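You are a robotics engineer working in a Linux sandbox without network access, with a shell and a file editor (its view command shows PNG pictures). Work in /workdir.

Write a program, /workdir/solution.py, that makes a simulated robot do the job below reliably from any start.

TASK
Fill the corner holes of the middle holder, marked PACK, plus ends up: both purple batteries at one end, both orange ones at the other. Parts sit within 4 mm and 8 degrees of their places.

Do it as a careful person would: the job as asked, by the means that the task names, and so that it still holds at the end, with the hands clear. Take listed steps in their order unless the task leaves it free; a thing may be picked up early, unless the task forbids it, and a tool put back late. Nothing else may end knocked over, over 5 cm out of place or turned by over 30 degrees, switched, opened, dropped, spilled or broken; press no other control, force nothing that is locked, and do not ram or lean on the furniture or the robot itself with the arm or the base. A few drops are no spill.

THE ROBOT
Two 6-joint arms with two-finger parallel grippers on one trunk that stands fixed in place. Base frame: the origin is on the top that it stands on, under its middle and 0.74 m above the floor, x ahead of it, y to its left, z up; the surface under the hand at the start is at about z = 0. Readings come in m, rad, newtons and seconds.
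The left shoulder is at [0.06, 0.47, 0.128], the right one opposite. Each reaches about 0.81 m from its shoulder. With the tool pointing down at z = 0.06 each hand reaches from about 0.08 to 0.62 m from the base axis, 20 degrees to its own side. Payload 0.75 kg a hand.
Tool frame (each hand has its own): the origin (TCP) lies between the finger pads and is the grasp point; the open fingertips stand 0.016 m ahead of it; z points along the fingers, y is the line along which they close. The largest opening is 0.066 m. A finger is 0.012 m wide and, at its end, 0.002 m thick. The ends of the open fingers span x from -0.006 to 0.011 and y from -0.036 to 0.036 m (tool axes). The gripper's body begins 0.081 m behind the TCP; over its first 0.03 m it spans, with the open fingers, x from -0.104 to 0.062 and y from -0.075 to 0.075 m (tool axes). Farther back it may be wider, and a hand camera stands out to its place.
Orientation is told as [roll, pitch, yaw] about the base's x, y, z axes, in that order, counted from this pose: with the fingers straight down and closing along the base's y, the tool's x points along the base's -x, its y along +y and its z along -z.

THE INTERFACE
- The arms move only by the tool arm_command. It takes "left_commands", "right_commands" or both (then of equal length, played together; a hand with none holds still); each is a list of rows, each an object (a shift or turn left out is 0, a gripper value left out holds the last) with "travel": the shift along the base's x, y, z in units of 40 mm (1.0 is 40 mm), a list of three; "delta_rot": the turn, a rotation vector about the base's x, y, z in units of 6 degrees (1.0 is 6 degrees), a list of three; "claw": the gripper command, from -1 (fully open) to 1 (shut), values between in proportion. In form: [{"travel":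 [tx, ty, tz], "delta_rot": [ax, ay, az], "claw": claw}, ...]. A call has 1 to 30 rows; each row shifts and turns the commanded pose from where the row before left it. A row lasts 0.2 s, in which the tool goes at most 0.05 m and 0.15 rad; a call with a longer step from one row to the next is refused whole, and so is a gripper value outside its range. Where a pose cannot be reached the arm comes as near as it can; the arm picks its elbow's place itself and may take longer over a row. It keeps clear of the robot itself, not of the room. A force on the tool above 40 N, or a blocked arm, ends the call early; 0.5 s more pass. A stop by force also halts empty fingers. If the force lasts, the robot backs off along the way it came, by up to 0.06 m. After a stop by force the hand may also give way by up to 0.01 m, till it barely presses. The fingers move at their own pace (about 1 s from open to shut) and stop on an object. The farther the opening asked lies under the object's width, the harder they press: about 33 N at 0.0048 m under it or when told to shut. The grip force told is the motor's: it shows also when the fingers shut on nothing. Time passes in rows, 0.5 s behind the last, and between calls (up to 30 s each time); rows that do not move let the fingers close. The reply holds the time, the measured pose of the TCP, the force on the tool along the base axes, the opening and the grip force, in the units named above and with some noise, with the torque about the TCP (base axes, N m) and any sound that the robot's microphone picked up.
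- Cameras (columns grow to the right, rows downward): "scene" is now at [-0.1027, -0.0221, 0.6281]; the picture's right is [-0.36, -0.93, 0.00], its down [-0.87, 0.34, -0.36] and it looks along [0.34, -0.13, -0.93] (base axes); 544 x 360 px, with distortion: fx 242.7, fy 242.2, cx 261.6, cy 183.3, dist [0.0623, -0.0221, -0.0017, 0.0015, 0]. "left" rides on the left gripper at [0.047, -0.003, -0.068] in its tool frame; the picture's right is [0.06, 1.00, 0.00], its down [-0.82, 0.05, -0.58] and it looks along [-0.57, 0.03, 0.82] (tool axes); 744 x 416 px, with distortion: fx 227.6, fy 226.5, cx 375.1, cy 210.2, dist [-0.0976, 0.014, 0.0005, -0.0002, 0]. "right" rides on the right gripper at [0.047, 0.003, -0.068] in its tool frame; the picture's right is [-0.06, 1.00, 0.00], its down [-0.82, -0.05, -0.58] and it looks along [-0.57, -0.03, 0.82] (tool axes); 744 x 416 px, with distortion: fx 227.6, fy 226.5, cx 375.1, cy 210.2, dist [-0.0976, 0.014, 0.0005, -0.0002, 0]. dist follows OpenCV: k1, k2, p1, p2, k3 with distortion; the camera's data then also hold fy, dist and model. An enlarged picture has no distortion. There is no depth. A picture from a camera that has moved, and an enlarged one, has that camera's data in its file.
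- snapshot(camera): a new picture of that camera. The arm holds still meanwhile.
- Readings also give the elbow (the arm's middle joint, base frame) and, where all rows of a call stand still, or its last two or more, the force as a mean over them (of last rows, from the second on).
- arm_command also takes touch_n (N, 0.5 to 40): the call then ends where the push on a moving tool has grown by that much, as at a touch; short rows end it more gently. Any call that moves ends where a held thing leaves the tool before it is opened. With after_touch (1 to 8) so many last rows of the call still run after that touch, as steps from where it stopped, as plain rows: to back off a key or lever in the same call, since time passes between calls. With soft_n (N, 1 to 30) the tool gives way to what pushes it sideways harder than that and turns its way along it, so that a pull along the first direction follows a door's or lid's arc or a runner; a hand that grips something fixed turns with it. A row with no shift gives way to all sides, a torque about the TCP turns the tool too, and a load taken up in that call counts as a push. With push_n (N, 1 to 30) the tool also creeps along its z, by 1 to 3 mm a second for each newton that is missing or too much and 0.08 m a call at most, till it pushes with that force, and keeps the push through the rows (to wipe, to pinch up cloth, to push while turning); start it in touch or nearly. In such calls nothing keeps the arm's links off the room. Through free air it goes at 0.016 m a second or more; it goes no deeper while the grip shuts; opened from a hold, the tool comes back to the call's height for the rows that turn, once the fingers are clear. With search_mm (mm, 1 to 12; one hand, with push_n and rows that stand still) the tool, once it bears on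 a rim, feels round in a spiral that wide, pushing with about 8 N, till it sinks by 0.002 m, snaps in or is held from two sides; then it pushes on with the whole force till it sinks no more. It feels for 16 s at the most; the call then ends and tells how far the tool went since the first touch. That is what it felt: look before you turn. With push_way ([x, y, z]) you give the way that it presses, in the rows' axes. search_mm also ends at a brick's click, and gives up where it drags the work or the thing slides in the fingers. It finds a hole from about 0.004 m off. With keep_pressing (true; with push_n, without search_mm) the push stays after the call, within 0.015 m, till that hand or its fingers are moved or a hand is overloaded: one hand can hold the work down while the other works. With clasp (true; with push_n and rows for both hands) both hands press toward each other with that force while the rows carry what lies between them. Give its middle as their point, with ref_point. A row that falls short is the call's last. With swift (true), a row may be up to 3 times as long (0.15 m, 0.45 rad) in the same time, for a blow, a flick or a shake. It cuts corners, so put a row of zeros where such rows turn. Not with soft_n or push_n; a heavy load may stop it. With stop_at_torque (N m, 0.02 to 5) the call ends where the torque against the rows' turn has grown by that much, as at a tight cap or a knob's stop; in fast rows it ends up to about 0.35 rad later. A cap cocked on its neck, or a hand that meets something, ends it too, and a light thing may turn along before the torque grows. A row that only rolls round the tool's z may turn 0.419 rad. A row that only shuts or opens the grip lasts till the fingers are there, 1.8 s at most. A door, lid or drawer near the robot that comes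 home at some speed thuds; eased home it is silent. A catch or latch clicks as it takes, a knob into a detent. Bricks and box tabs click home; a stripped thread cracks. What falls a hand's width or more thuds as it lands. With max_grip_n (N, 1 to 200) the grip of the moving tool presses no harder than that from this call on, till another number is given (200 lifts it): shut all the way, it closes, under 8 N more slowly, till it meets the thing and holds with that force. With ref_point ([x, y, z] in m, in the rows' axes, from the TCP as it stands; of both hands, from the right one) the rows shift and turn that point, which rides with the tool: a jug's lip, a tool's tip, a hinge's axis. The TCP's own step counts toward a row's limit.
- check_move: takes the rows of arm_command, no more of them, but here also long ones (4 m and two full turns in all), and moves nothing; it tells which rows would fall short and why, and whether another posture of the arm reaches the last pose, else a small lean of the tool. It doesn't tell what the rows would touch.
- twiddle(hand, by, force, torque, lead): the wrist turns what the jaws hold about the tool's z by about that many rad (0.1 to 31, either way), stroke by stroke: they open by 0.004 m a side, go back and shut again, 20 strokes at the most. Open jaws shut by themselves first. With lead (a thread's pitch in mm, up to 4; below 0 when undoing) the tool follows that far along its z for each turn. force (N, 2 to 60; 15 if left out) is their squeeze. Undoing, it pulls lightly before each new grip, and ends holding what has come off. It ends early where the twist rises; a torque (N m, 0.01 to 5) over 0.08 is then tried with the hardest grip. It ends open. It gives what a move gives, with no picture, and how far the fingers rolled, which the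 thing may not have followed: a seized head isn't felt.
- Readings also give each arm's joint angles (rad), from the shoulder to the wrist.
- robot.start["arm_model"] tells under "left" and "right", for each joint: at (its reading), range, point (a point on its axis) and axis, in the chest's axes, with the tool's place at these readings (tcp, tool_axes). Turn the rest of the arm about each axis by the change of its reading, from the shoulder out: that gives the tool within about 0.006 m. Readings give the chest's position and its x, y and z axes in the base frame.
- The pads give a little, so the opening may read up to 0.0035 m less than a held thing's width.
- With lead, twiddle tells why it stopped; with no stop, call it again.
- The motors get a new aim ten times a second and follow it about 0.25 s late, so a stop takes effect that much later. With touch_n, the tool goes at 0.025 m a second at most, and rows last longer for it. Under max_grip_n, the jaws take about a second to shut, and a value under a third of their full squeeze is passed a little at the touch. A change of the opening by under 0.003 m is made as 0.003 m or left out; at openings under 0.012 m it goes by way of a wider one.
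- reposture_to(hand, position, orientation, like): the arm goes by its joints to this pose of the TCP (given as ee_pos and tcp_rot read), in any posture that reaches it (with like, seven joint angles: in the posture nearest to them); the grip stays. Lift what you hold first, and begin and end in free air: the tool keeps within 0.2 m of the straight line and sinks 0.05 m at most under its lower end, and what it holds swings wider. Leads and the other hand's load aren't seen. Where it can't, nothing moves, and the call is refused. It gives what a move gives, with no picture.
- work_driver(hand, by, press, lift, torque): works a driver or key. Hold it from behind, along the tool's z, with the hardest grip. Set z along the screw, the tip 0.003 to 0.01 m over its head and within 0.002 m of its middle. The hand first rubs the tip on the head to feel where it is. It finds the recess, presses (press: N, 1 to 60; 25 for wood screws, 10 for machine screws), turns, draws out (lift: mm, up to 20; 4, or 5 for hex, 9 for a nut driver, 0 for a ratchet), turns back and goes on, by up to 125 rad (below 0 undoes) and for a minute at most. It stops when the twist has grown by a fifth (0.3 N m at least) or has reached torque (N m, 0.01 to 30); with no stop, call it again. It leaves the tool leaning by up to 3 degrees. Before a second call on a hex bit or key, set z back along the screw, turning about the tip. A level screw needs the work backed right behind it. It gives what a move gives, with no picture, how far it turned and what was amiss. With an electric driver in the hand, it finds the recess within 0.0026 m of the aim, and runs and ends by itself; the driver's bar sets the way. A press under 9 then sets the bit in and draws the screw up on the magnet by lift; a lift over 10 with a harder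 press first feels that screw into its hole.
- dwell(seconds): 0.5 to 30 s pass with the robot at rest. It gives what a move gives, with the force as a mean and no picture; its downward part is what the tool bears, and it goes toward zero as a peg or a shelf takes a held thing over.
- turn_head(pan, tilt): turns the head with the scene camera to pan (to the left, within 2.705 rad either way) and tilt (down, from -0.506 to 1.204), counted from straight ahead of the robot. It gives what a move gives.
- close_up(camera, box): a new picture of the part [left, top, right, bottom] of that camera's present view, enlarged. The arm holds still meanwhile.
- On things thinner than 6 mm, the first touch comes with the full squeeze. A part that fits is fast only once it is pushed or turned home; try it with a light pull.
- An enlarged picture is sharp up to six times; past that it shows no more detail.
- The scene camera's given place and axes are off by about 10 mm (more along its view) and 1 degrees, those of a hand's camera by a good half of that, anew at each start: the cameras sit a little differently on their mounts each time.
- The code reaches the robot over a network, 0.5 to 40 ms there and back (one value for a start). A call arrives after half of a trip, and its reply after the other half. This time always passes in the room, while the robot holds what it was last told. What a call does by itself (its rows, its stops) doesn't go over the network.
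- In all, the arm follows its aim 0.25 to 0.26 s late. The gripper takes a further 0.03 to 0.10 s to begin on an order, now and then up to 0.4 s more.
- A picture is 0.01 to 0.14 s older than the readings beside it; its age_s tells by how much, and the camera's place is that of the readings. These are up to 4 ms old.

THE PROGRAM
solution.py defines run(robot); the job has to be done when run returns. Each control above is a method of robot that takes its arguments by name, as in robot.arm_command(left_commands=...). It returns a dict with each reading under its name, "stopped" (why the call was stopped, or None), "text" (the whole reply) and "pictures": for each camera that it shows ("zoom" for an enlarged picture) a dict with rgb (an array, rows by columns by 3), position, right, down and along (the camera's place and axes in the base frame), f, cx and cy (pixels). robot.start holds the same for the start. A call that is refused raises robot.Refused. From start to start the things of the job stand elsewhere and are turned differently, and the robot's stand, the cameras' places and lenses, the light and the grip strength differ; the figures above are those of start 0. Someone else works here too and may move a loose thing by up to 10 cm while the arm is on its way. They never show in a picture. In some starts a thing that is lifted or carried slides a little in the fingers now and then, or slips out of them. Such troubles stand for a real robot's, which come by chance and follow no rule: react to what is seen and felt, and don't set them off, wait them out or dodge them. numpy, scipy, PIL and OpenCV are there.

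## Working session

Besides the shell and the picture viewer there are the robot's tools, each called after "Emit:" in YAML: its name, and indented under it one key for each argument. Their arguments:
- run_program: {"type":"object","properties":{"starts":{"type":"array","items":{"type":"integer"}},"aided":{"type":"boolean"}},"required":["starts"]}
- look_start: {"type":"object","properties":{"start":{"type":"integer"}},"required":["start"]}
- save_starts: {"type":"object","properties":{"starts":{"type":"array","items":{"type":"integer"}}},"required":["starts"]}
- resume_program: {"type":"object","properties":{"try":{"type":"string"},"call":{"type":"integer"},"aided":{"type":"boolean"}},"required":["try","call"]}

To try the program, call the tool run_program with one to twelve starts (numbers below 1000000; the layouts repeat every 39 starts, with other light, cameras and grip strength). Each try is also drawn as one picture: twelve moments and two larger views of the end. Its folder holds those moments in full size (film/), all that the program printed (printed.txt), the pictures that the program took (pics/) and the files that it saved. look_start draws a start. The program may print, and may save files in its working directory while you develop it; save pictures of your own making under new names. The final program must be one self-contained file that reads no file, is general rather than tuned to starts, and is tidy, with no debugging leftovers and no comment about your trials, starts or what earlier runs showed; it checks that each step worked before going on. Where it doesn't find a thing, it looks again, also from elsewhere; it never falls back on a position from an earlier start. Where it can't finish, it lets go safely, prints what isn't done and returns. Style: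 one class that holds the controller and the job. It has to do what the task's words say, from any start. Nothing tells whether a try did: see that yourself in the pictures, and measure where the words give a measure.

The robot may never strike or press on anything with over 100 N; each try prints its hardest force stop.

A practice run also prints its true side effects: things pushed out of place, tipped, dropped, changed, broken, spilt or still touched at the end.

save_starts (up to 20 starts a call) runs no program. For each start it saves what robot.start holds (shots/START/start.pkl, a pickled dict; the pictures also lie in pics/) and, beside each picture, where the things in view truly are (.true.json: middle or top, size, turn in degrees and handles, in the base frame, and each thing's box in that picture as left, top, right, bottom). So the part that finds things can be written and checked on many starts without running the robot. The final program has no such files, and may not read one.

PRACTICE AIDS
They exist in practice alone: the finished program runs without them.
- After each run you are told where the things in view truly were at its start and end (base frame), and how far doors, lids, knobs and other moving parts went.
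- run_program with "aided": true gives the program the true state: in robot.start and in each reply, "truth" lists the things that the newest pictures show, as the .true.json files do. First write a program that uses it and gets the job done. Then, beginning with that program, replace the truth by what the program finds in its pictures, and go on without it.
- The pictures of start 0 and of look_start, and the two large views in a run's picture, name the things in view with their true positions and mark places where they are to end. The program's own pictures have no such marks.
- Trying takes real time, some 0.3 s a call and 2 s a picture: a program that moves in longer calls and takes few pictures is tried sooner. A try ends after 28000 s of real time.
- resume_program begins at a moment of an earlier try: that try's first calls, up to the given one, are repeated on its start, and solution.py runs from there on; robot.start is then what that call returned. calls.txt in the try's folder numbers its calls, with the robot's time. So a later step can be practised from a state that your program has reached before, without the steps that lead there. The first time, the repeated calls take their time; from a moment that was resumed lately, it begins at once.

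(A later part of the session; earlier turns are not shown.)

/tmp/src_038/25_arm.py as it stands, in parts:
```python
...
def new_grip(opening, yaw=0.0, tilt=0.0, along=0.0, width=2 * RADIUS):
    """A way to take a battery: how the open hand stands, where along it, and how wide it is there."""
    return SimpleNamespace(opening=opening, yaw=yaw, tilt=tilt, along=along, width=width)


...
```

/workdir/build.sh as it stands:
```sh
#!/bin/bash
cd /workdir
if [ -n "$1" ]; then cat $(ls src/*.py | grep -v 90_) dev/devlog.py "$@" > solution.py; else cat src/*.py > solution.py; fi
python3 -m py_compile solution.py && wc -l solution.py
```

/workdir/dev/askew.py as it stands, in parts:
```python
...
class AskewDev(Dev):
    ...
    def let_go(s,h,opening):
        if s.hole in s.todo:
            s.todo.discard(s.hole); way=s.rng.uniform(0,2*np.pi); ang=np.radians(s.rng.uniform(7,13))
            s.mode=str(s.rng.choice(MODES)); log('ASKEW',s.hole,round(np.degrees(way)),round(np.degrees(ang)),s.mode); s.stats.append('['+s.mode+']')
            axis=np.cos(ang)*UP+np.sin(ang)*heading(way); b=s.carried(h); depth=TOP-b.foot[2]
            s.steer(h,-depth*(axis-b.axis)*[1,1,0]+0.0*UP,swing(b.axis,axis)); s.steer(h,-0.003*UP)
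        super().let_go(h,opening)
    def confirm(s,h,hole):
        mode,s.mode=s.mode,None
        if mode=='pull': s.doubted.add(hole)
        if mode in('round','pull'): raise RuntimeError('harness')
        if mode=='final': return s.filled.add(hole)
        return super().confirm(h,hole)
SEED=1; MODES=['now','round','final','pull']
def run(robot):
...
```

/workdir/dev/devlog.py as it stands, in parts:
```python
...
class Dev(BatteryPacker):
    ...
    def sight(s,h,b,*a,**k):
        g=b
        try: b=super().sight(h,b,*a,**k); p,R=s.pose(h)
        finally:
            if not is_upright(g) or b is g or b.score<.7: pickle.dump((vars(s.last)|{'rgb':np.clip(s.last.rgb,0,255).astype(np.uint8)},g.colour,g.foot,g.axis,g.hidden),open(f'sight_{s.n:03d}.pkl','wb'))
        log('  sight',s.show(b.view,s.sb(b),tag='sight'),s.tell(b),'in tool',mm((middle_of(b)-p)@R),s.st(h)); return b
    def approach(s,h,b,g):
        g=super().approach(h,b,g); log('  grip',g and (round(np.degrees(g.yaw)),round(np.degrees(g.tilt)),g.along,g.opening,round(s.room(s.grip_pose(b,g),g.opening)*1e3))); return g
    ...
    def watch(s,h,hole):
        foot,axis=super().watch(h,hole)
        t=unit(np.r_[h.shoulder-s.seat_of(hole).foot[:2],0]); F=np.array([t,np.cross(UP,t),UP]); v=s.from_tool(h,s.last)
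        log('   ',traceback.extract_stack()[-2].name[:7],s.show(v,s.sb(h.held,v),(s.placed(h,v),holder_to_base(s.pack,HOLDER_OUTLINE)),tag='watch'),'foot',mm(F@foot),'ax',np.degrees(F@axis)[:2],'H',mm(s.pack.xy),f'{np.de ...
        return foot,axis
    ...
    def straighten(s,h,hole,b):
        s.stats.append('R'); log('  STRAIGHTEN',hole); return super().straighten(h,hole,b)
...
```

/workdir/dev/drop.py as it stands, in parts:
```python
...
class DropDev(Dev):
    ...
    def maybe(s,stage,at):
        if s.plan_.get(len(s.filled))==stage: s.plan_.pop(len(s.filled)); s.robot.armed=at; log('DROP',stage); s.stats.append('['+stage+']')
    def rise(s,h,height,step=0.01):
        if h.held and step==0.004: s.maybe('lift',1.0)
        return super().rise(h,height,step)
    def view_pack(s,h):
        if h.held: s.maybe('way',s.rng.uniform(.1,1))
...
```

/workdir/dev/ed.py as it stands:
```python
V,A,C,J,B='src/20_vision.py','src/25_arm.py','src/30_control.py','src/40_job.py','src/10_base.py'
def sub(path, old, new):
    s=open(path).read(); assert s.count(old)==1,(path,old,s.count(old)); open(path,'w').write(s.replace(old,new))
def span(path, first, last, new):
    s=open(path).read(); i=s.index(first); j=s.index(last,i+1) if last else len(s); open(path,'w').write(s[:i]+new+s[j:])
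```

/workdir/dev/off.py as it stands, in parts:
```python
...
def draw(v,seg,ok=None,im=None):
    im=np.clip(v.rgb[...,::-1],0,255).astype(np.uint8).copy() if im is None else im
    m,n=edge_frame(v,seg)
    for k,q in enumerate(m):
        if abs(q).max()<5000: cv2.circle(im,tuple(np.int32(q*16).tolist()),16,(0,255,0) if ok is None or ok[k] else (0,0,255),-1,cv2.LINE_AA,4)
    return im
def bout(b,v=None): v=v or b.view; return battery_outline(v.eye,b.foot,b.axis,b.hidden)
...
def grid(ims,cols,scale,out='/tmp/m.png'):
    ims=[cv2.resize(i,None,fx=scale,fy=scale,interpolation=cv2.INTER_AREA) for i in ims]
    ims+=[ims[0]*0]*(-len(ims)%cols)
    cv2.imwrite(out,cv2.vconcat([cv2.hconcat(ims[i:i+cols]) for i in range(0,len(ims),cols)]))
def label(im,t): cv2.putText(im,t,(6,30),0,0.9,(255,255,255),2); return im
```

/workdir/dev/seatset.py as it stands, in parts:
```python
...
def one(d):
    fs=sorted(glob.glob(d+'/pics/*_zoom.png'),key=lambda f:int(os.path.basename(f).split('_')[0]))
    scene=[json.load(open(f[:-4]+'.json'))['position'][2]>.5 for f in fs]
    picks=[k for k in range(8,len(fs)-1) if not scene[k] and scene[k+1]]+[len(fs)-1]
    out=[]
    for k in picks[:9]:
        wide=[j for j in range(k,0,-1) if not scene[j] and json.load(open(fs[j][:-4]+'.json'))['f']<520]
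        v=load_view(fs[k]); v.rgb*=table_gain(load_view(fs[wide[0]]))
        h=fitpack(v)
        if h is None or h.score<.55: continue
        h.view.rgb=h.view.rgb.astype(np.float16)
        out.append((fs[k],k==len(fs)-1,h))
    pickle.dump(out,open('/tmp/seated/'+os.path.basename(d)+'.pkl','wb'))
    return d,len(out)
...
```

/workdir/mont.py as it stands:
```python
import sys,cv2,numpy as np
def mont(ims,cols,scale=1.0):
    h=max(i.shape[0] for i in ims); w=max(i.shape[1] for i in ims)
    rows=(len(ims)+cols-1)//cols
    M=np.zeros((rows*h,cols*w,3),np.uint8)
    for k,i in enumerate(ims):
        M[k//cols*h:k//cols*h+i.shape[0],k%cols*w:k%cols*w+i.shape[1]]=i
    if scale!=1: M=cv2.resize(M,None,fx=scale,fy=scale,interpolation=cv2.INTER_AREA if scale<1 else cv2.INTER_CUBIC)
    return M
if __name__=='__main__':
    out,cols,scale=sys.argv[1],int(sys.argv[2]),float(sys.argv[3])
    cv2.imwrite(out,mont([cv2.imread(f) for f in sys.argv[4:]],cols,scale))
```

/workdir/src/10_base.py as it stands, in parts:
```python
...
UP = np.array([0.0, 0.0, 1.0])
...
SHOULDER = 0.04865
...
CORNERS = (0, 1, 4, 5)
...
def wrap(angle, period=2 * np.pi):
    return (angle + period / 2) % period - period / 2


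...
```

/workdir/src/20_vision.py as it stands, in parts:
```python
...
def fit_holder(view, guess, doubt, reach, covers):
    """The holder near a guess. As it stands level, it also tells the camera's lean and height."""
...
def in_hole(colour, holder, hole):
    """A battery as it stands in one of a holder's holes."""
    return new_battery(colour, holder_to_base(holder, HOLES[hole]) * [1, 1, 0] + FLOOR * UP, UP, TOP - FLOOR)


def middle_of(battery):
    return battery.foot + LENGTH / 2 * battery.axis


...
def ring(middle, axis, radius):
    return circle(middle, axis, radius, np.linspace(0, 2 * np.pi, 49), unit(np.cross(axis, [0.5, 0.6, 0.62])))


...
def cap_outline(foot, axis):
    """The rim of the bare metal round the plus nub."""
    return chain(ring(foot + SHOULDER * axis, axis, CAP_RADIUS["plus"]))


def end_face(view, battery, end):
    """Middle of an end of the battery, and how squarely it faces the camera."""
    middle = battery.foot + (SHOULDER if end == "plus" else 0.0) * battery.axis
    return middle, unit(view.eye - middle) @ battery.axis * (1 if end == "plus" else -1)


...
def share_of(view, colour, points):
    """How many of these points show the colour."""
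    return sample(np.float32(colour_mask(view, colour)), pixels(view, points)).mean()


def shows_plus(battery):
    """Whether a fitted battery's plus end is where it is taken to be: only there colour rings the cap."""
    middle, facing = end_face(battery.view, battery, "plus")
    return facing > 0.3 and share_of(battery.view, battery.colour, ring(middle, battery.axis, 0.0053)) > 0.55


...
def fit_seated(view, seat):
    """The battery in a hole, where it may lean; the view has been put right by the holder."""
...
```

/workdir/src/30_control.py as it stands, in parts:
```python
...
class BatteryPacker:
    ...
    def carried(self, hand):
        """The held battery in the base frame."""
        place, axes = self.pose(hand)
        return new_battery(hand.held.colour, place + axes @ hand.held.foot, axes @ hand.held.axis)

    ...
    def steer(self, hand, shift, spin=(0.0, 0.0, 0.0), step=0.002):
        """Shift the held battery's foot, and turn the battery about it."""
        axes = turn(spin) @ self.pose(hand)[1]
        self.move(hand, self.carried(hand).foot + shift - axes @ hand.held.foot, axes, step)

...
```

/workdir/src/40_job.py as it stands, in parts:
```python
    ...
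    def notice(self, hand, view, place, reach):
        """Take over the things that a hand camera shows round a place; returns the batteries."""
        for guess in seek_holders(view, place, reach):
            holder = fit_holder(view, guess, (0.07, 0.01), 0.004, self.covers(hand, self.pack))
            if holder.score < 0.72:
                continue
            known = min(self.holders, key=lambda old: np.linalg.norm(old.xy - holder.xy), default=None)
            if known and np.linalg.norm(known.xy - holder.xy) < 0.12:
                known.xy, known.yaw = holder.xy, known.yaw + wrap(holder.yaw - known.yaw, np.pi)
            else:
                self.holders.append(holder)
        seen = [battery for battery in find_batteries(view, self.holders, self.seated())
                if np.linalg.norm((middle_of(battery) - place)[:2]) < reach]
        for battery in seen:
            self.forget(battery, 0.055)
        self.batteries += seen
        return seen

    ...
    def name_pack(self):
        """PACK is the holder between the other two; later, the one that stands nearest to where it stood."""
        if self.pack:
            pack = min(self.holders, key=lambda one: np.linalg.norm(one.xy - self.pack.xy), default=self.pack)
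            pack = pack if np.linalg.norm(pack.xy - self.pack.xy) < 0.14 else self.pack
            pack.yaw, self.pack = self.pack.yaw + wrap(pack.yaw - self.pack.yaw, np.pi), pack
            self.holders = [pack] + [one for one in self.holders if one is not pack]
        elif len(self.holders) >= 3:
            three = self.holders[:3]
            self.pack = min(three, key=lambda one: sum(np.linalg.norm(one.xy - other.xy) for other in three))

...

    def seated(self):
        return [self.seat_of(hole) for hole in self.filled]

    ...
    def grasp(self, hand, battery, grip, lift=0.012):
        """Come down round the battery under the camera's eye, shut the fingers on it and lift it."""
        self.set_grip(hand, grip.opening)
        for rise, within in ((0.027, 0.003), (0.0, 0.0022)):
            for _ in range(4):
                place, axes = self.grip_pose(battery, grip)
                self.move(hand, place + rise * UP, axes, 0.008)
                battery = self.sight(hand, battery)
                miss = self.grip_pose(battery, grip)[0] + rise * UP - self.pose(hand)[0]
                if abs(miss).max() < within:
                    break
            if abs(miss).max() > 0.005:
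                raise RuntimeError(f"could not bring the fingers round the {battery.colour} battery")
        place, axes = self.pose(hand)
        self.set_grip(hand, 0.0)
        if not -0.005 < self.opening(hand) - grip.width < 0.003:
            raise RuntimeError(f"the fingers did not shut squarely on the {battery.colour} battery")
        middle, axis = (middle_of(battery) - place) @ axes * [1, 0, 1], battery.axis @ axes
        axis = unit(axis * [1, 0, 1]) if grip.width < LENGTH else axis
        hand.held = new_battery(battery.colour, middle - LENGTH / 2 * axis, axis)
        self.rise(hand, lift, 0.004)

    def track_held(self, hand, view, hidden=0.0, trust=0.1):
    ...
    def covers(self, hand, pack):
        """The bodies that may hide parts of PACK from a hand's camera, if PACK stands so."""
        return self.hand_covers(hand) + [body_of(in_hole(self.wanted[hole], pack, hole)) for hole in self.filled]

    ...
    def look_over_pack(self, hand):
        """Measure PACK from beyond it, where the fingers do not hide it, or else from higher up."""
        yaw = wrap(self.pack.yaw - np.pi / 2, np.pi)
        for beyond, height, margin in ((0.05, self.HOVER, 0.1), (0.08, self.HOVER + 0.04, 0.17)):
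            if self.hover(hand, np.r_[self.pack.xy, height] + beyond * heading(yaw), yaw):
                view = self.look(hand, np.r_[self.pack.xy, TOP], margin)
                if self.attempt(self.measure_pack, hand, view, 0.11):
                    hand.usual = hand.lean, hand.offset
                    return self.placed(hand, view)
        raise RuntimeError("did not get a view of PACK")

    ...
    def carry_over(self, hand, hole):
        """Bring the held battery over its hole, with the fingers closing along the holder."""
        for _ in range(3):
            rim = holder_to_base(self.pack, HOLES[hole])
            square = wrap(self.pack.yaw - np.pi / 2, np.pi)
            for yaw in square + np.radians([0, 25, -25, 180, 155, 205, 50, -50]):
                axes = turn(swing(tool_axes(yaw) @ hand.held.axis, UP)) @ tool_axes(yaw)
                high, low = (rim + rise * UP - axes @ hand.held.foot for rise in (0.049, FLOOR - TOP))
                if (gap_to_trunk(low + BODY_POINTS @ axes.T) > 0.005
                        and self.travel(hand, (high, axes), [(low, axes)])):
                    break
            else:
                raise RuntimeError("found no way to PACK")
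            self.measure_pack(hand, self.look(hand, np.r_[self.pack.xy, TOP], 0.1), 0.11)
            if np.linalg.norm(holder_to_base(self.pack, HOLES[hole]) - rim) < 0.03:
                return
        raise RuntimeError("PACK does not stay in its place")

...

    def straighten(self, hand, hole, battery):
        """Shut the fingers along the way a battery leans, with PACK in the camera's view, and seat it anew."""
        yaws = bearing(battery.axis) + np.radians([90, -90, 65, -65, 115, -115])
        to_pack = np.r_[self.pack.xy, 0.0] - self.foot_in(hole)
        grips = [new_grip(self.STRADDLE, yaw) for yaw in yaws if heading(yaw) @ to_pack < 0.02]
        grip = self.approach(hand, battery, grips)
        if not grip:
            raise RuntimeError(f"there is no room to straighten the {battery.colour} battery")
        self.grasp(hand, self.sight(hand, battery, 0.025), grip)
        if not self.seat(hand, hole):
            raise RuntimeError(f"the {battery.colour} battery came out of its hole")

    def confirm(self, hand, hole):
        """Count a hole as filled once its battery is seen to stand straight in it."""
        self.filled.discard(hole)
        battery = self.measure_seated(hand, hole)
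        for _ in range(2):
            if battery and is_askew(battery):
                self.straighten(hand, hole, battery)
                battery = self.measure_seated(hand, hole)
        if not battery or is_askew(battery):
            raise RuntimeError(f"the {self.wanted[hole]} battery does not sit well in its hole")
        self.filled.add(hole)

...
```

```bash
cd /workdir && sed -n '/ASKEW 1 260/,/seated 0 #57/p' runs/040_start2/log.txt | grep -v "^    [lts]" | cut -c1-260; echo; sed -n '/ASKEW 5 15/,/seated 5 #73/p' runs/040_start14/log.txt | grep -v "^    [lts]" | cut -c1-260; echo; sed -n '/ASKEW 1 172/,/seated 1 #78/p' runs/040_start8/log.txt | grep -v "^    [lts]" | cut -c1-260
```

```text
ASKEW 1 260 12 pull
SETBACK harness #36 ['attempt', 'one_round', 'bring', 'insert', 'confirm']
== t 142 survey #37 [([102.5, -51.0], 90), ([104.0, 213.0], 90), ([98.0, -304.5], 90)] ['pSh [ 86.2 -84.4  28.2] 0.78', 'oS [208.6 -83.3  25.2] 0.98', 'oS [197.1  46.8  25.2] 0.96'] 163 {0}
inspect left pSh [ 86.2 -84.4  28.2] 0.78
  found #38 pSh [108.4 -78.7  28.3] 0.81 lean [0. 0. 0.] dz 0.0 ['oS [208.6 -83.3  25.2] 0.98', 'oS [197.1  46.8  25.2] 0.96']
  grip (0, 0, 0.0, 0.032, 5)
  sight #39 pSh [ 94.9 -80.7  28.3] 0.78 in tool [-0.2 -0.2 77. ] lean [-0.3 12.5 -0. ] dz 5.1
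SETBACK the left camera's view does not agree with the arm's readings #40 ['attempt', 'one_round', 'bring', 'take', 'grasp', 'sight', 'sight', 'adopt', 'adopt']
== t 163 survey #41 [([102.5, -51.0], 90), ([104.0, 213.0], 90), ([98.0, -304.5], 90)] ['pSh [ 86.2 -84.4  28.2] 0.77', 'oS [209.4 -83.3  25.2] 0.98', 'oS [197.   46.9  25.2] 0.96'] 163 {0}
inspect left pSh [ 86.2 -84.4  28.2] 0.77
  found #42 pSh [108.6 -78.5  28.2] 0.82 lean [0. 0. 0.] dz 0.0 ['oS [209.4 -83.3  25.2] 0.98', 'oS [197.   46.9  25.2] 0.96']
  grip (0, 0, 0.0, 0.032, 5)
  sight #43 pSh [136.6 -80.7  28.2] 0.71 in tool [-26.1   2.   75.9] lean [-2.2  0.3 -0. ] dz 5.2
  sight #44 pSh [136.2 -78.7  28.2] 0.83 in tool [-2.   0.4 47.6] lean [-2.   0.3 -0. ] dz 4.5
  sight #45 pSh [136.2 -78.3  28.2] 0.70 in tool [-0.1  1.9 25.5] lean [-2.  -0.1 -0. ] dz 5.0
  sight #46 pSh [136.1 -78.4  28.2] 0.74 in tool [ 0.5  1.2 23.3] lean [-1.9 -0.1 -0. ] dz 4.7
  held #47 True [ 0.  -0.1 44.4] [0.8 0.3] 0.84 0.0127
  pack #48 [120.2 -43.7] 87.4 0.92 lean [-1.9  0.1 -0. ] dz 4.5 {0: None, 1: 'p', 4: None, 5: None} set() SH {0: [0.0, 0.0], 1: [0.72, 0.01], 4: [0.0, 0.0], 5: [0.0, 0.0]}
  thread True
  seated 0 #57 lean 0.6 to 7 score 0.84 pack 0.84 true [('p', 0)]

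ASKEW 5 15 8 round
SETBACK harness #58 ['attempt', 'one_round', 'bring', 'insert', 'confirm']
== t 198 survey #59 [([101.0, -42.0], 90), ([105.5, 229.5], 90), ([99.5, -307.5], 90)] ['oSh [ 84.9 -11.2  28.2] 0.83'] 150 {0, 1, 4}
inspect right oSh [ 84.9 -11.2  28.2] 0.83
  found #60 oS [ 92.4 -25.8  25.3] 0.81 lean [-0.1 -0.2  0. ] dz -0.1 ['oSh [125.  -25.2  28.2] 0.62']
  grip (0, 0, 0.0, 0.032, 2)
  sight #61 oS [ 95.9 -25.9  25.3] 0.89 in tool [-0.1  0.6 68.5] lean [-0.3 -2.3  0. ] dz -1.4
  sight #62 oS [ 95.8 -25.6  25.3] 0.91 in tool [-0.9 -1.1 50.2] lean [-0.6 -3.   0. ] dz -2.6
  sight #63 oS [ 96.3 -25.4  25.3] 0.86 in tool [-0.4  0.3 22.6] lean [-0.5 -2.1  0. ] dz -2.4
  held #64 True [ 0.1  0.2 46.3] [ 0.1 -0.5] 0.6 0.0127
  pack #65 [110.2 -54.7] 91.7 1.00 lean [-0.3 -2.2  0. ] dz -0.3 {0: 'p', 1: 'p', 4: 'o', 5: None} {0, 1, 4} SH {0: [0.79, 0.0], 1: [1.0, 0.0], 4: [0.07, 0.93], 5: [0.0, 0.0]}
  thread True
  seated 5 #73 lean 1.5 to -0 score 0.89 pack 0.88 true [('o', 0)]

ASKEW 1 172 11 round
SETBACK harness #51 ['attempt', 'one_round', 'bring', 'insert', 'confirm']
== t 168 survey #52 [([90.5, 49.5], 90), ([90.5, -208.5], 90), ([89.0, 303.0], 90)] ['pSh [74.7 20.4 28.2] 0.49', 'oS [185.3 131.2  25.2] 1.00', 'oS [ 18.4 127.4  25.2] 1.00'] 234 {0}
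inspect left pSh [74.7 20.4 28.2] 0.49
  found #53 pSh [103.2  27.1  28.3] 0.77 lean [-0.2 -3.3  0.1] dz -1.2 ['oS [185.3 131.2  25.2] 1.00', 'oS [ 18.4 127.4  25.2] 1.00']
  seated 1 #54 lean 9.4 to -178 score 0.72 pack 0.92 true [('p', 10)]
  STRAIGHTEN 1
  grip None
SETBACK there is no room to straighten the purple battery #55 ['attempt', 'one_round', 'bring', 'confirm', 'confirm', 'straighten', 'straighten']
== t 183 survey #56 [([90.5, 49.5], 90), ([90.5, -208.5], 90), ([89.0, 303.0], 90)] ['pSh [74.8 19.6 28.2] 0.47', 'oS [185.4 131.3  25.2] 1.00', 'oS [ 18.4 127.4  25.2] 1.00'] 234 {0}
inspect left pSh [74.8 19.6 28.2] 0.47
  found #57 pSh [103.   26.6  28.2] 0.93 lean [-0.2 -3.3  0.1] dz -1.2 ['oS [185.4 131.3  25.2] 1.00', 'oS [ 18.4 127.4  25.2] 1.00']
  grip (0, 0, 0.0, 0.032, 5)
  sight #58 pSh [88.7 26.6 28.2] 1.00 in tool [ 3.7  2.  69.6] lean [-0.   7.8  0.1] dz -3.7
  sight #59 pSh [92.7 28.1 28.2] 0.79 in tool [-3.2  0.7 51.4] lean [-0.6  7.9  0.1] dz 0.6
  sight #60 pSh [92.8 28.1 28.2] 0.81 in tool [-0.6  0.3 49.4] lean [-0.7  8.   0.1] dz 0.0
  sight #61 pSh [98.9 28.5 28.2] 0.47 in tool [-8.2 -1.4 24. ] lean [-0.5  9.9  0.1] dz 2.3
  sight #62 pSh [99.3 28.4 28.2] 0.57 in tool [-0.  -0.6 19.2] lean [-1.   9.1  0. ] dz 0.0
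  sight #63 pSh [98.5 28.1 28.2] 0.53 in tool [-0.2 -2.1 22. ] lean [-0.4  8.9  0.1] dz 0.2
  held #64 True [ 2.7  0.3 47.1] [-3.9 -0.3] 0.9 0.0127
  pack #65 [104.1  56.5] 94.4 0.98 lean [-0.8  4.4  0. ] dz -4.1 {0: 'p', 4: None} {0} SH {0: [0.44, 0.0], 1: [0.0, 0.0], 4: [0.0, 0.0], 5: [0.0, 0.0]}
  thread True
  seated 1 #78 lean 0.5 to 25 score 0.92 pack 0.91 true [('p', 0)]
```

```bash
cd /workdir && cat > /tmp/e.py <<'EOF'
exec(open('dev/ed.py').read())
import glob
def where(text):
    fs=[f for f in glob.glob('src/*.py') if text in open(f).read()]; assert len(fs)==1,(text,fs); return fs[0]
def rep(old,new): sub(where(old),old,new)
rep('''        self.rise(hand, lift, 0.004)
''','''        self.steer(hand, lift * (self.carried(hand).axis if battery.hidden else UP), step=0.004)
''')
span(where('    def straighten(self'),'    def straighten(self','    def confirm(self','''    def straighten(self, hand, hole, battery):
        """Raise a battery that leans in its hole a little, and seat it anew."""
        yaws = self.square_yaw() + np.radians([0, 25, -25, 50, -50])
        grip = self.approach(hand, battery, [new_grip(self.STRADDLE, yaw) for yaw in yaws])
        if not grip:
            raise RuntimeError(f"there is no room to straighten the {battery.colour} battery")
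        self.grasp(hand, self.sight(hand, battery, 0.025), grip)
        self.watch(hand, hole)
        if not self.seat(hand, hole):
            raise RuntimeError(f"the {battery.colour} battery came out of its hole")

''')
rep('''    def seated(self):
''','''    def square_yaw(self):
        """The yaw at which the fingers close along PACK and the camera looks away from the trunk."""
        return wrap(self.pack.yaw - np.pi / 2, np.pi)

    def seated(self):
''')
rep('''        yaw = wrap(self.pack.yaw - np.pi / 2, np.pi)
''','''        yaw = self.square_yaw()
''')
rep('''            square = wrap(self.pack.yaw - np.pi / 2, np.pi)
            for yaw in square + np.radians(''','''            for yaw in self.square_yaw() + np.radians(''')
rep('''            holder = fit_holder(view, guess, (0.07, 0.01), 0.004, self.covers(hand, self.pack))
''','''            if self.pack:
                guess.yaw = self.pack.yaw + wrap(guess.yaw - self.pack.yaw, np.pi)
            holder = fit_holder(view, guess, (0.07, 0.01), 0.004, self.covers(hand, guess))
''')
sub('dev/drop.py','''    def rise(s,h,height,step=0.01):
        if h.held and step==0.004: s.maybe('lift',1.0)
        return super().rise(h,height,step)
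''','''    def steer(s,h,shift,spin=(0.,0.,0.),step=0.002):
        if step==0.004: s.maybe('lift',1.0)
        return super().steer(h,shift,spin,step)
    def nudge(s,h,shift,twist=0.0):
        if twist: s.maybe('twist',s.rng.uniform(0,1))
        return super().nudge(h,shift,twist)
    def seat(s,h,hole): s.maybe('seat',s.rng.uniform(0,.6)); return super().seat(h,hole)
''')
sub('dev/askew.py',"SEED=1; MODES=['now','round','final','pull']","SEED=2; MODES=['now','round','final']")
sub('dev/askew.py',"s.rng.uniform(7,13)","s.rng.uniform(9,14)")
EOF
python3 /tmp/e.py && ./build.sh dev/askew.py
```

```text
1801 solution.py
```

Emit:
run_program:
  starts: [3,7,12,21,31,36]
  aided: true

```text
start 3: the program ran to its end; ended at 259 s after 311 calls; force stops 0; side effects: none; picture: runs/041_start3/film.png
truly, at the start (base frame, m): purple battery middle [0.111, -0.068, 0.056], turned -70.0 degrees; purple battery middle [0.181, -0.036, 0.025], turned -151.0 degrees; orange battery middle [0.058, 0.13, 0.025], turned 99.0 degrees; orange battery middle [0.248, 0.055, 0.025], turned 149.0 degrees; pack holder middle [0.11, -0.05, 0.015], turned -90.0 degrees; small stock bin middle [0.5, 0.23, 0.035], turned -93.0 degrees; lithium rack middle [0.11, 0.21, 0.015], turned -90.0 degrees; alkaline rack middle [0.11, -0.31, 0.015], turned -90.0 degrees; small stock bin middle [0.5, 0.37, 0.035], turned -88.0 degrees
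truly, at the end (base frame, m): purple battery middle [0.125, -0.079, 0.028], turned -79.0 degrees; purple battery middle [0.094, -0.08, 0.028], turned -154.0 degrees; orange battery middle [0.092, -0.02, 0.028], turned 100.0 degrees; orange battery middle [0.123, -0.019, 0.028], turned 154.0 degrees; small stock bin middle [0.5, 0.37, 0.035], turned -88.0 degrees; alkaline rack middle [0.11, -0.31, 0.015], turned -90.0 degrees; small stock bin middle [0.5, 0.23, 0.035], turned -93.0 degrees; lithium rack middle [0.11, 0.21, 0.015], turned -90.0 degrees
Done: all four corner holes of PACK hold their batteries, plus ends up.
+[round]!+[now]R+[now]R+[now]R {'harness': 1} Fmax 14

start 7: the program ran to its end; ended at 248 s after 276 calls; force stops 0; side effects: none; picture: runs/041_start7/film.png
truly, at the start (base frame, m): purple battery middle [0.111, -0.018, 0.056], turned -70.0 degrees; purple battery middle [0.196, -0.105, 0.025], turned -155.0 degrees; orange battery middle [0.014, 0.237, 0.025], turned -115.0 degrees; orange battery middle [0.182, 0.159, 0.025], turned -113.0 degrees; small stock bin middle [0.5, 0.28, 0.035], turned -93.0 degrees; small stock bin middle [0.5, 0.42, 0.035], turned -88.0 degrees; lithium rack middle [0.11, 0.26, 0.015], turned -90.0 degrees; alkaline rack middle [0.11, -0.26, 0.015], turned -90.0 degrees; pack holder middle [0.11, 0.0, 0.015], turned -90.0 degrees
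truly, at the end (base frame, m): purple battery middle [0.122, -0.032, 0.028], turned -65.0 degrees; purple battery middle [0.091, -0.033, 0.028], turned -151.0 degrees; orange battery middle [0.089, 0.027, 0.028], turned -113.0 degrees; orange battery middle [0.119, 0.029, 0.028], turned -113.0 degrees; small stock bin middle [0.5, 0.42, 0.035], turned -88.0 degrees; small stock bin middle [0.5, 0.28, 0.035], turned -93.0 degrees; lithium rack middle [0.11, 0.26, 0.015], turned -90.0 degrees; alkaline rack middle [0.11, -0.26, 0.015], turned -90.0 degrees
Done: all four corner holes of PACK hold their batteries, plus ends up.
+[now]+[round]!R+[final]+[now]R {'harness': 1} Fmax 10

start 12: the program ran to its end; ended at 286 s after 308 calls; force stops 0; side effects: none; picture: runs/041_start12/film.png
truly, at the start (base frame, m): purple battery middle [0.111, -0.068, 0.056], turned -70.0 degrees; purple battery middle [0.245, -0.188, 0.025], turned 167.0 degrees; orange battery middle [0.003, 0.164, 0.025], turned -20.0 degrees; orange battery middle [0.238, 0.024, 0.025], turned 159.0 degrees; small stock bin middle [0.5, 0.23, 0.035], turned -93.0 degrees; pack holder middle [0.11, -0.05, 0.015], turned -90.0 degrees; lithium rack middle [0.11, 0.21, 0.015], turned -90.0 degrees; alkaline rack middle [0.11, -0.31, 0.015], turned -90.0 degrees; small stock bin middle [0.5, 0.37, 0.035], turned -88.0 degrees
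truly, at the end (base frame, m): purple battery middle [0.123, -0.073, 0.028], turned -69.0 degrees; purple battery middle [0.093, -0.071, 0.028], turned 165.0 degrees; orange battery middle [0.095, -0.011, 0.028], turned -13.0 degrees; orange battery middle [0.126, -0.014, 0.028], turned 166.0 degrees; small stock bin middle [0.5, 0.37, 0.035], turned -88.0 degrees; alkaline rack middle [0.11, -0.31, 0.015], turned -90.0 degrees; small stock bin middle [0.5, 0.23, 0.035], turned -93.0 degrees; lithium rack middle [0.11, 0.21, 0.015], turned -90.0 degrees
Done: all four corner holes of PACK hold their batteries, plus ends up.
+[round]!R+[round]!+[final]+[round]!R {'harness': 3} Fmax 14

start 21: the program ran to its end; ended at 305 s after 336 calls; force stops 0; side effects: none; picture: runs/041_start21/film.png
truly, at the start (base frame, m): purple battery middle [0.111, -0.068, 0.056], turned -70.0 degrees; purple battery middle [0.073, -0.2, 0.025], turned 45.0 degrees; orange battery middle [0.13, 0.113, 0.025], turned 79.0 degrees; orange battery middle [0.103, -0.134, 0.025], turned -73.0 degrees; pack holder middle [0.11, -0.05, 0.015], turned -90.0 degrees; lithium rack middle [0.11, 0.21, 0.015], turned -90.0 degrees; alkaline rack middle [0.11, -0.31, 0.015], turned -90.0 degrees; small stock bin middle [0.5, 0.23, 0.035], turned -93.0 degrees
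truly, at the end (base frame, m): purple battery middle [0.13, -0.083, 0.028], turned -69.0 degrees; purple battery middle [0.1, -0.085, 0.028], turned 45.0 degrees; orange battery middle [0.127, -0.023, 0.028], turned 83.0 degrees; orange battery middle [0.098, -0.024, 0.028], turned -136.0 degrees; small stock bin middle [0.5, 0.37, 0.035], turned -88.0 degrees; alkaline rack middle [0.11, -0.31, 0.015], turned -90.0 degrees; small stock bin middle [0.5, 0.23, 0.035], turned -93.0 degrees; lithium rack middle [0.11, 0.21, 0.015], turned -90.0 degrees
Done: all four corner holes of PACK hold their batteries, plus ends up.
+[round]!+[now]R+[round]!R!R[final]R {'harness': 2, 'the right arm was stopped: stopped in row 5 (right hand): the held thi': 1} Fmax 13

start 31: the program ran to its end; ended at 338 s after 380 calls; force stops 0; side effects: none; picture: runs/041_start31/film.png
truly, at the start (base frame, m): purple battery middle [0.111, -0.068, 0.056], turned -70.0 degrees; purple battery middle [0.006, -0.31, 0.025], turned -175.0 degrees; orange battery middle [0.19, 0.349, 0.025], turned -167.0 degrees; orange battery middle [0.186, 0.266, 0.025], turned 76.0 degrees; pack holder middle [0.11, -0.05, 0.015], turned -90.0 degrees; small stock bin middle [0.5, 0.23, 0.035], turned -93.0 degrees; small stock bin middle [0.5, 0.37, 0.035], turned -88.0 degrees; lithium rack middle [0.11, 0.21, 0.015], turned -90.0 degrees; alkaline rack middle [0.11, -0.31, 0.015], turned -90.0 degrees
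truly, at the end (base frame, m): purple battery middle [0.121, -0.078, 0.028], turned -67.0 degrees; purple battery middle [0.091, -0.075, 0.028], turned -178.0 degrees; orange battery middle [0.126, -0.018, 0.028], turned -172.0 degrees; orange battery middle [0.097, -0.016, 0.028], turned 72.0 degrees; small stock bin middle [0.5, 0.37, 0.035], turned -88.0 degrees; alkaline rack middle [0.11, -0.31, 0.015], turned -90.0 degrees; small stock bin middle [0.5, 0.23, 0.035], turned -93.0 degrees; lithium rack middle [0.11, 0.21, 0.015], turned -90.0 degrees
Done: all four corner holes of PACK hold their batteries, plus ends up.
+[now]R+[round]!+[now]R+[round]!!!+ {'harness': 2, 'the orange battery does not sit well in its hole': 1, "the right camera's view does not agree with the arm's readings": 1} Fmax 13

start 36: the program ran to its end; ended at 269 s after 298 calls; force stops 0; side effects: none; picture: runs/041_start36/film.png
truly, at the start (base frame, m): purple battery middle [0.111, 0.032, 0.056], turned -70.0 degrees; purple battery middle [0.103, -0.12, 0.025], turned -18.0 degrees; orange battery middle [0.069, 0.174, 0.025], turned -166.0 degrees; orange battery middle [0.188, 0.152, 0.025], turned 78.0 degrees; small stock bin middle [0.5, 0.33, 0.035], turned -93.0 degrees; small stock bin middle [0.5, 0.47, 0.035], turned -88.0 degrees; lithium rack middle [0.11, 0.31, 0.015], turned -90.0 degrees; alkaline rack middle [0.11, -0.21, 0.015], turned -90.0 degrees
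truly, at the end (base frame, m): purple battery middle [0.126, 0.024, 0.028], turned -67.0 degrees; purple battery middle [0.095, 0.025, 0.028], turned -20.0 degrees; orange battery middle [0.097, 0.085, 0.028], turned -163.0 degrees; orange battery middle [0.127, 0.084, 0.028], turned 77.0 degrees; small stock bin middle [0.5, 0.47, 0.035], turned -88.0 degrees; small stock bin middle [0.5, 0.33, 0.035], turned -93.0 degrees; lithium rack middle [0.11, 0.31, 0.015], turned -90.0 degrees; alkaline rack middle [0.11, -0.21, 0.015], turned -90.0 degrees
Done: all four corner holes of PACK hold their batteries, plus ends up.
+[round]!R+[final]+[final]+[now]R {'harness': 1} Fmax 12
```

```bash
cd /workdir && for d in runs/041_*; do echo "--- $d"; grep "ASKEW\|seated\|STRAIGHTEN\|SETBACK\|FORCE" $d/log.txt | grep -v "SETBACK harness" | sed -E 's/ score.*true/ true/; s/#[0-9]+ //' | cut -c1-130 | tr '\n' '|'; echo; done
```

```text
--- runs/041_start12
ASKEW 0 12 11 round|  seated 0 lean 10.2 to 10 true [('p', 10)]|  STRAIGHTEN 0|  seated 0 lean 0.6 to -15 true [('p', 0)]|ASKEW 1 344 13 round|  seated 1 lean 0.7 to 154 true [('p', 0)]|ASKEW 4 137 13 final|ASKEW 5 53 12 round|  seated 5 lean 11.8 to 67 true [('o', 11)]|  STRAIGHTEN 5|  seated 5 lean 0.3 to 44 true [('o', 0)]|  seated 0 lean 0.8 to -19 true [('p', 0)]|  seated 1 lean 0.4 to -4 true [('p', 0)]|  seated 4 lean 0.9 to 8 true [('o', 0)]|  seated 5 lean 1.0 to -113 true [('o', 0)]|
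--- runs/041_start21
ASKEW 0 145 9 round|  seated 0 lean 1.1 to -11 true [('p', 0)]|ASKEW 1 215 13 now|  seated 1 lean 12.3 to -145 true [('p', 12)]|  STRAIGHTEN 1|  seated 1 lean 0.4 to -24 true [('p', 0)]|ASKEW 4 59 12 round|  seated 4 lean 9.0 to 50 true [('o', 8)]|  STRAIGHTEN 4|  seated 4 lean 1.0 to 12 true [('o', 0)]|SETBACK the right arm was stopped: stopped in row 5 (right hand): the held thing left the tool; the commanded pose is now the meas|  seated 5 lean 6.2 to -90 true [('o', 6)]|  STRAIGHTEN 5|ASKEW 5 191 10 final|  seated 5 lean 8.3 to -164 true [('o', 10)]|  STRAIGHTEN 5|  seated 5 lean 1.1 to 2 true [('o', 0)]|  seated 0 lean 0.7 to -48 true [('p', 0)]|  seated 1 lean 1.0 to -69 true [('p', 0)]|  seated 4 lean 1.6 to -87 true [('o', 0)]|  seated 5 lean 0.9 to -19 true [('o', 0)]|
--- runs/041_start3
ASKEW 0 166 11 round|  seated 0 lean 0.3 to -40 true [('p', 0)]|ASKEW 1 194 10 now|  seated 1 lean 6.8 to -162 true [('p', 7)]|  STRAIGHTEN 1|  seated 1 lean 0.5 to 31 true [('p', 0)]|ASKEW 4 211 12 now|  seated 4 lean 5.6 to -136 true [('o', 7)]|  STRAIGHTEN 4|  seated 4 lean 1.5 to -1 true [('o', 0)]|ASKEW 5 247 10 now|  seated 5 lean 11.0 to -109 true [('o', 11)]|  STRAIGHTEN 5|  seated 5 lean 0.7 to 11 true [('o', 0)]|  seated 0 lean 0.7 to -56 true [('p', 0)]|  seated 1 None pack 1.00 true [('p', 0)]|  seated 4 lean 1.4 to -101 true [('o', 0)]|  seated 5 None pack 0.98 true [('o', 0)]|
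--- runs/041_start31
ASKEW 0 291 11 now|  seated 0 lean 11.0 to -65 true [('p', 11)]|  STRAIGHTEN 0|  seated 0 lean 0.4 to 21 true [('p', 0)]|ASKEW 1 348 12 round|  seated 1 lean 0.3 to 8 true [('p', 0)]|ASKEW 4 287 10 now|  seated 4 lean 8.8 to -67 true [('o', 9)]|  STRAIGHTEN 4|  seated 4 lean 0.6 to 2 true [('o', 0)]|ASKEW 5 192 12 round|  seated 5 None pack 0.93 true [('o', 12)]|SETBACK the orange battery does not sit well in its hole ['attempt', 'one_round', 'bring', 'confirm', 'confirm']|SETBACK the right camera's view does not agree with the arm's readings ['attempt', 'one_round', 'bring', 'take', 'sight', 'sight',|  seated 5 lean 0.5 to -23 true [('o', 0)]|  seated 0 lean 1.0 to -50 true [('p', 0)]|  seated 1 lean 1.2 to -125 true [('p', 0)]|  seated 4 lean 0.9 to -124 true [('o', 0)]|  seated 5 lean 1.5 to -140 true [('o', 0)]|
--- runs/041_start36
ASKEW 0 132 9 round|  seated 0 lean 10.0 to 122 true [('p', 9)]|  STRAIGHTEN 0|  seated 0 lean 0.8 to -13 true [('p', 0)]|ASKEW 1 358 11 final|ASKEW 4 41 13 final|ASKEW 5 16 12 now|  seated 5 lean 0.8 to 173 true [('o', 0)]|  seated 0 lean 0.8 to 31 true [('p', 0)]|  seated 1 None pack 0.93 true [('p', 0)]|  seated 4 lean 10.6 to 28 true [('o', 10)]|  seated 4 lean 10.3 to 30 true [('o', 10)]|  STRAIGHTEN 4|  seated 4 lean 0.9 to -5 true [('o', 0)]|  seated 0 lean 0.5 to 74 true [('p', 0)]|  seated 1 None pack 0.97 true [('p', 0)]|  seated 4 lean 1.2 to -68 true [('o', 0)]|  seated 5 None pack 0.97 true [('o', 0)]|
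--- runs/041_start7
ASKEW 0 181 14 now|  seated 0 lean 1.7 to 6 true [('p', 0)]|ASKEW 1 293 11 round|  seated 1 lean 9.1 to -60 true [('p', 8)]|  STRAIGHTEN 1|  seated 1 lean 0.5 to 27 true [('p', 0)]|ASKEW 4 358 12 final|ASKEW 5 301 12 now|  seated 5 lean 10.2 to -57 true [('o', 10)]|  STRAIGHTEN 5|  seated 5 lean 1.2 to 39 true [('o', 0)]|  seated 0 lean 1.4 to -47 true [('p', 0)]|  seated 1 lean 1.0 to -91 true [('p', 0)]|  seated 4 lean 0.8 to -154 true [('o', 0)]|  seated 5 lean 0.9 to -173 true [('o', 0)]|
```

```bash
cd /workdir && grep -H "seated.*None" runs/041_*/log.txt | cut -c1-120; python3 mont.py /tmp/m.png 3 0.66 $(grep -H "seated.*None" runs/041_*/log.txt | sed -E 's/log.txt:.*#([0-9]+) .*/ \1/' | while read d n; do printf "%sdbg_%03d.jpg " $d $n; done); grep -B9 "held thing" runs/041_start21/log.txt | cut -c1-200
```

```text
runs/041_start3/log.txt:  seated 1 #92 None pack 1.00 true [('p', 0)]
runs/041_start3/log.txt:  seated 5 #94 None pack 0.98 true [('o', 0)]
runs/041_start31/log.txt:  seated 5 #85 None pack 0.93 true [('o', 12)]
runs/041_start36/log.txt:  seated 1 #71 None pack 0.93 true [('p', 0)]
runs/041_start36/log.txt:  seated 1 #84 None pack 0.97 true [('p', 0)]
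runs/041_start36/log.txt:  seated 5 #86 None pack 0.97 true [('o', 0)]
  grip (60, 0, 0.0, 0.032, 22)
  sight #67 oS [ 103.3 -135.7   25.2] 0.97 in tool [ 2.1  1.4 64.3] lean [ 0.6 -2.1 -0. ] dz -3.1
  sight #68 oS [ 103.4 -135.4   25.2] 1.00 in tool [ 0.2  0.  51.7] lean [ 0.7 -2.1 -0. ] dz -2.5
  sight #69 oS [ 103.7 -135.2   25.2] 0.96 in tool [-2.   0.4 24.3] lean [ 0.9 -2.2 -0. ] dz -1.8
  held #70 True [-1.4  0.3 49.4] [-0.5 -0.6] 0.89 0.0129
  pack #71 [116.1 -53.8] 90.9 1.00 lean [ 0.2 -2.3 -0. ] dz -2.9 {0: 'p', 1: 'p', 4: 'o', 5: None} {0, 1, 4} SH {0: [1.0, 0.0], 1: [1.0, 0.0], 4: [0.02, 0.98], 5: [0.0, 0.0]}
    line_up #72 foot [-2.5  1.1 16.5] ax [13.6 -0.2] H [117.5 -55.6] 90.6 0.99 held [-1.4  0.3 49.4] -0.5 0.89 F [-7.6  1.4 -0.3]
    line_up #73 foot [-1.1 -0.4  5.9] ax [13.7  0.2] H [116.9 -55.5] 90.6 0.99 held [-1.4  0.3 49.4] -0.5 0.89 F [-0.5  1.4  2.6]
    thread #74 foot [-0.4 -0.5 -2.8] ax [13.8  0.7] H [116.7 -55.2] 90.6 0.95 held [-1.4  0.3 49.4] -0.5 0.89 F [-0.3 -0.5  4. ]
SETBACK the right arm was stopped: stopped in row 5 (right hand): the held thing left the tool; the commanded pose is now the measured one #75 ['attempt', 'one_round', 'bring', 'insert', 'thread', 'th
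```

View /tmp/m.png

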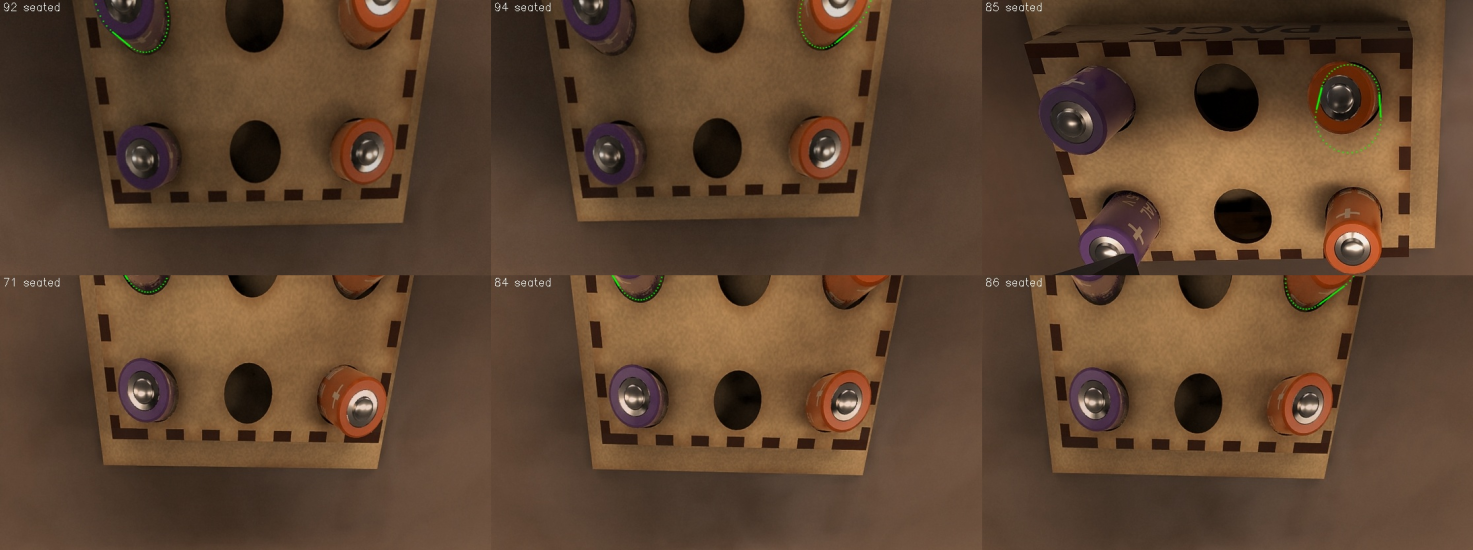

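```bash
cd /workdir && mkdir -p /tmp/seated_old && mv /tmp/seated/* /tmp/seated_old/ && sed -i 's/picks\[:9\]/picks[:14]/' dev/seatset.py && python3 dev/seatset.py '041_start31' && python3 /tmp/c2.py 0.0005 0.001
```

```text
[8]
041_start31/pics/159_zoom.png 4 purple False lean 6.1 score 0.42 pack 0.59 [-0.16  0.7   0.37] True
13 0.1779645589681772
0 9 lean pct [0.41 1.79 5.68 6.11] score [0.42 0.45 0.66 0.88] mean [-0.38  0.12 -0.07 -0.07  0.91] sd [0.25 0.52 0.33 0.5  1.81]
1 4 lean pct [1.46 1.58 1.6  1.6 ] score [0.74 0.74 0.74 0.77] mean [ 0.2   0.42 -0.39  1.07 -0.33] sd [0.27 0.34 0.37 0.23 0.73]
```

View /tmp/m.png

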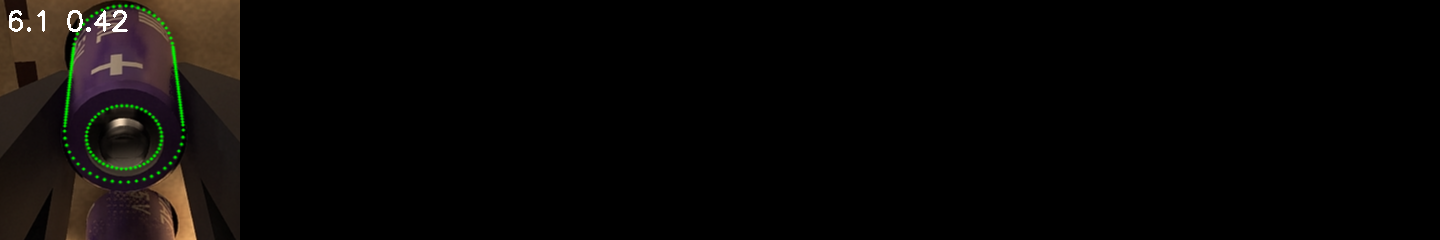

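```bash
cd /workdir && cat > /tmp/c3.py <<'EOF'
exec(open('/workdir/dev/off.py').read())
ims=[]
for name,last,h in pickle.load(open('/tmp/seated/041_start31.pkl','rb')):
    v=h.view; v.rgb=v.rgb.astype(np.float32)
    print(name,h.score,v.f)
    for hole in CORNERS:
        seat=in_hole('orange',h,hole)
        if share_of(v,'orange',ring(seat.foot+SHOULDER*UP,UP,.0055))>.05:
            b=fit_seated(v,seat); m,facing=end_face(v,b,'plus')
            print('  ',hole,np.degrees(np.arccos(b.axis[2])),b.score,(middle_of(b)-middle_of(seat))*1e3,shows_plus(b),share_of(v,'orange',ring(m,b.axis,.0053)))
            ims.append(label(draw(v,np.vstack([bout(b),cap_outline(b.foot,b.axis)])),name[-12:]))
grid(ims[:9],3,.66)
EOF
python3 /tmp/c3.py
```

```text
/workdir/runs/041_start31/pics/095_zoom.png 0.9945054945054945 554.6
/workdir/runs/041_start31/pics/159_zoom.png 0.5871559633027523 690.4
   0 2.3819795818488925 0.10625 [ 0.42 -0.57 -0.47] False 0.1632653
/workdir/runs/041_start31/pics/181_zoom.png 1.0 1087.2
   0 6.123307067264269 0.1875 [ 0.38 -0.73 -0.3 ] False 0.12244898
   1 1.2595907137730353 0.24375 [-0.37  0.06 -0.58] False 0.16111207
/workdir/runs/041_start31/pics/255_zoom.png 0.9923076923076923 610.4
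   1 0.6082684627631104 0.88125 [-0.41 -0.63 -0.44] True 1.0
/workdir/runs/041_start31/pics/321_zoom.png 0.9315589353612167 1004.2
   0 9.446398471841746 0.325 [-0.03 -0.31 -0.19] True 0.68877923
   1 1.8102073990145393 0.89375 [-0.49 -0.38 -0.45] True 1.0
/workdir/runs/041_start31/pics/339_zoom.png 0.7262357414448669 830.3
   0 7.4729015627751165 0.35 [ 0.23 -0.41 -0.06] True 0.67625344
   1 0.18205363045590076 0.48125 [ 0.29 -0.14 -0.54] True 0.70087385
/workdir/runs/041_start31/pics/397_zoom.png 0.6037037037037037 874.2
   0 0.40811447387194344 0.88125 [ 0.13 -0.62 -0.23] True 1.0
   1 0.8991640093500621 0.825 [ 0.06  0.42 -0.51] True 1.0
/workdir/runs/041_start31/pics/414_zoom.png 0.9383886255924171 704.1
   0 1.5968161321056102 0.75625 [ 0.62 -0.14 -0.82] True 1.0
   1 0.7017715820946417 0.7375 [ 0.27  0.65 -0.65] True 1.0
```

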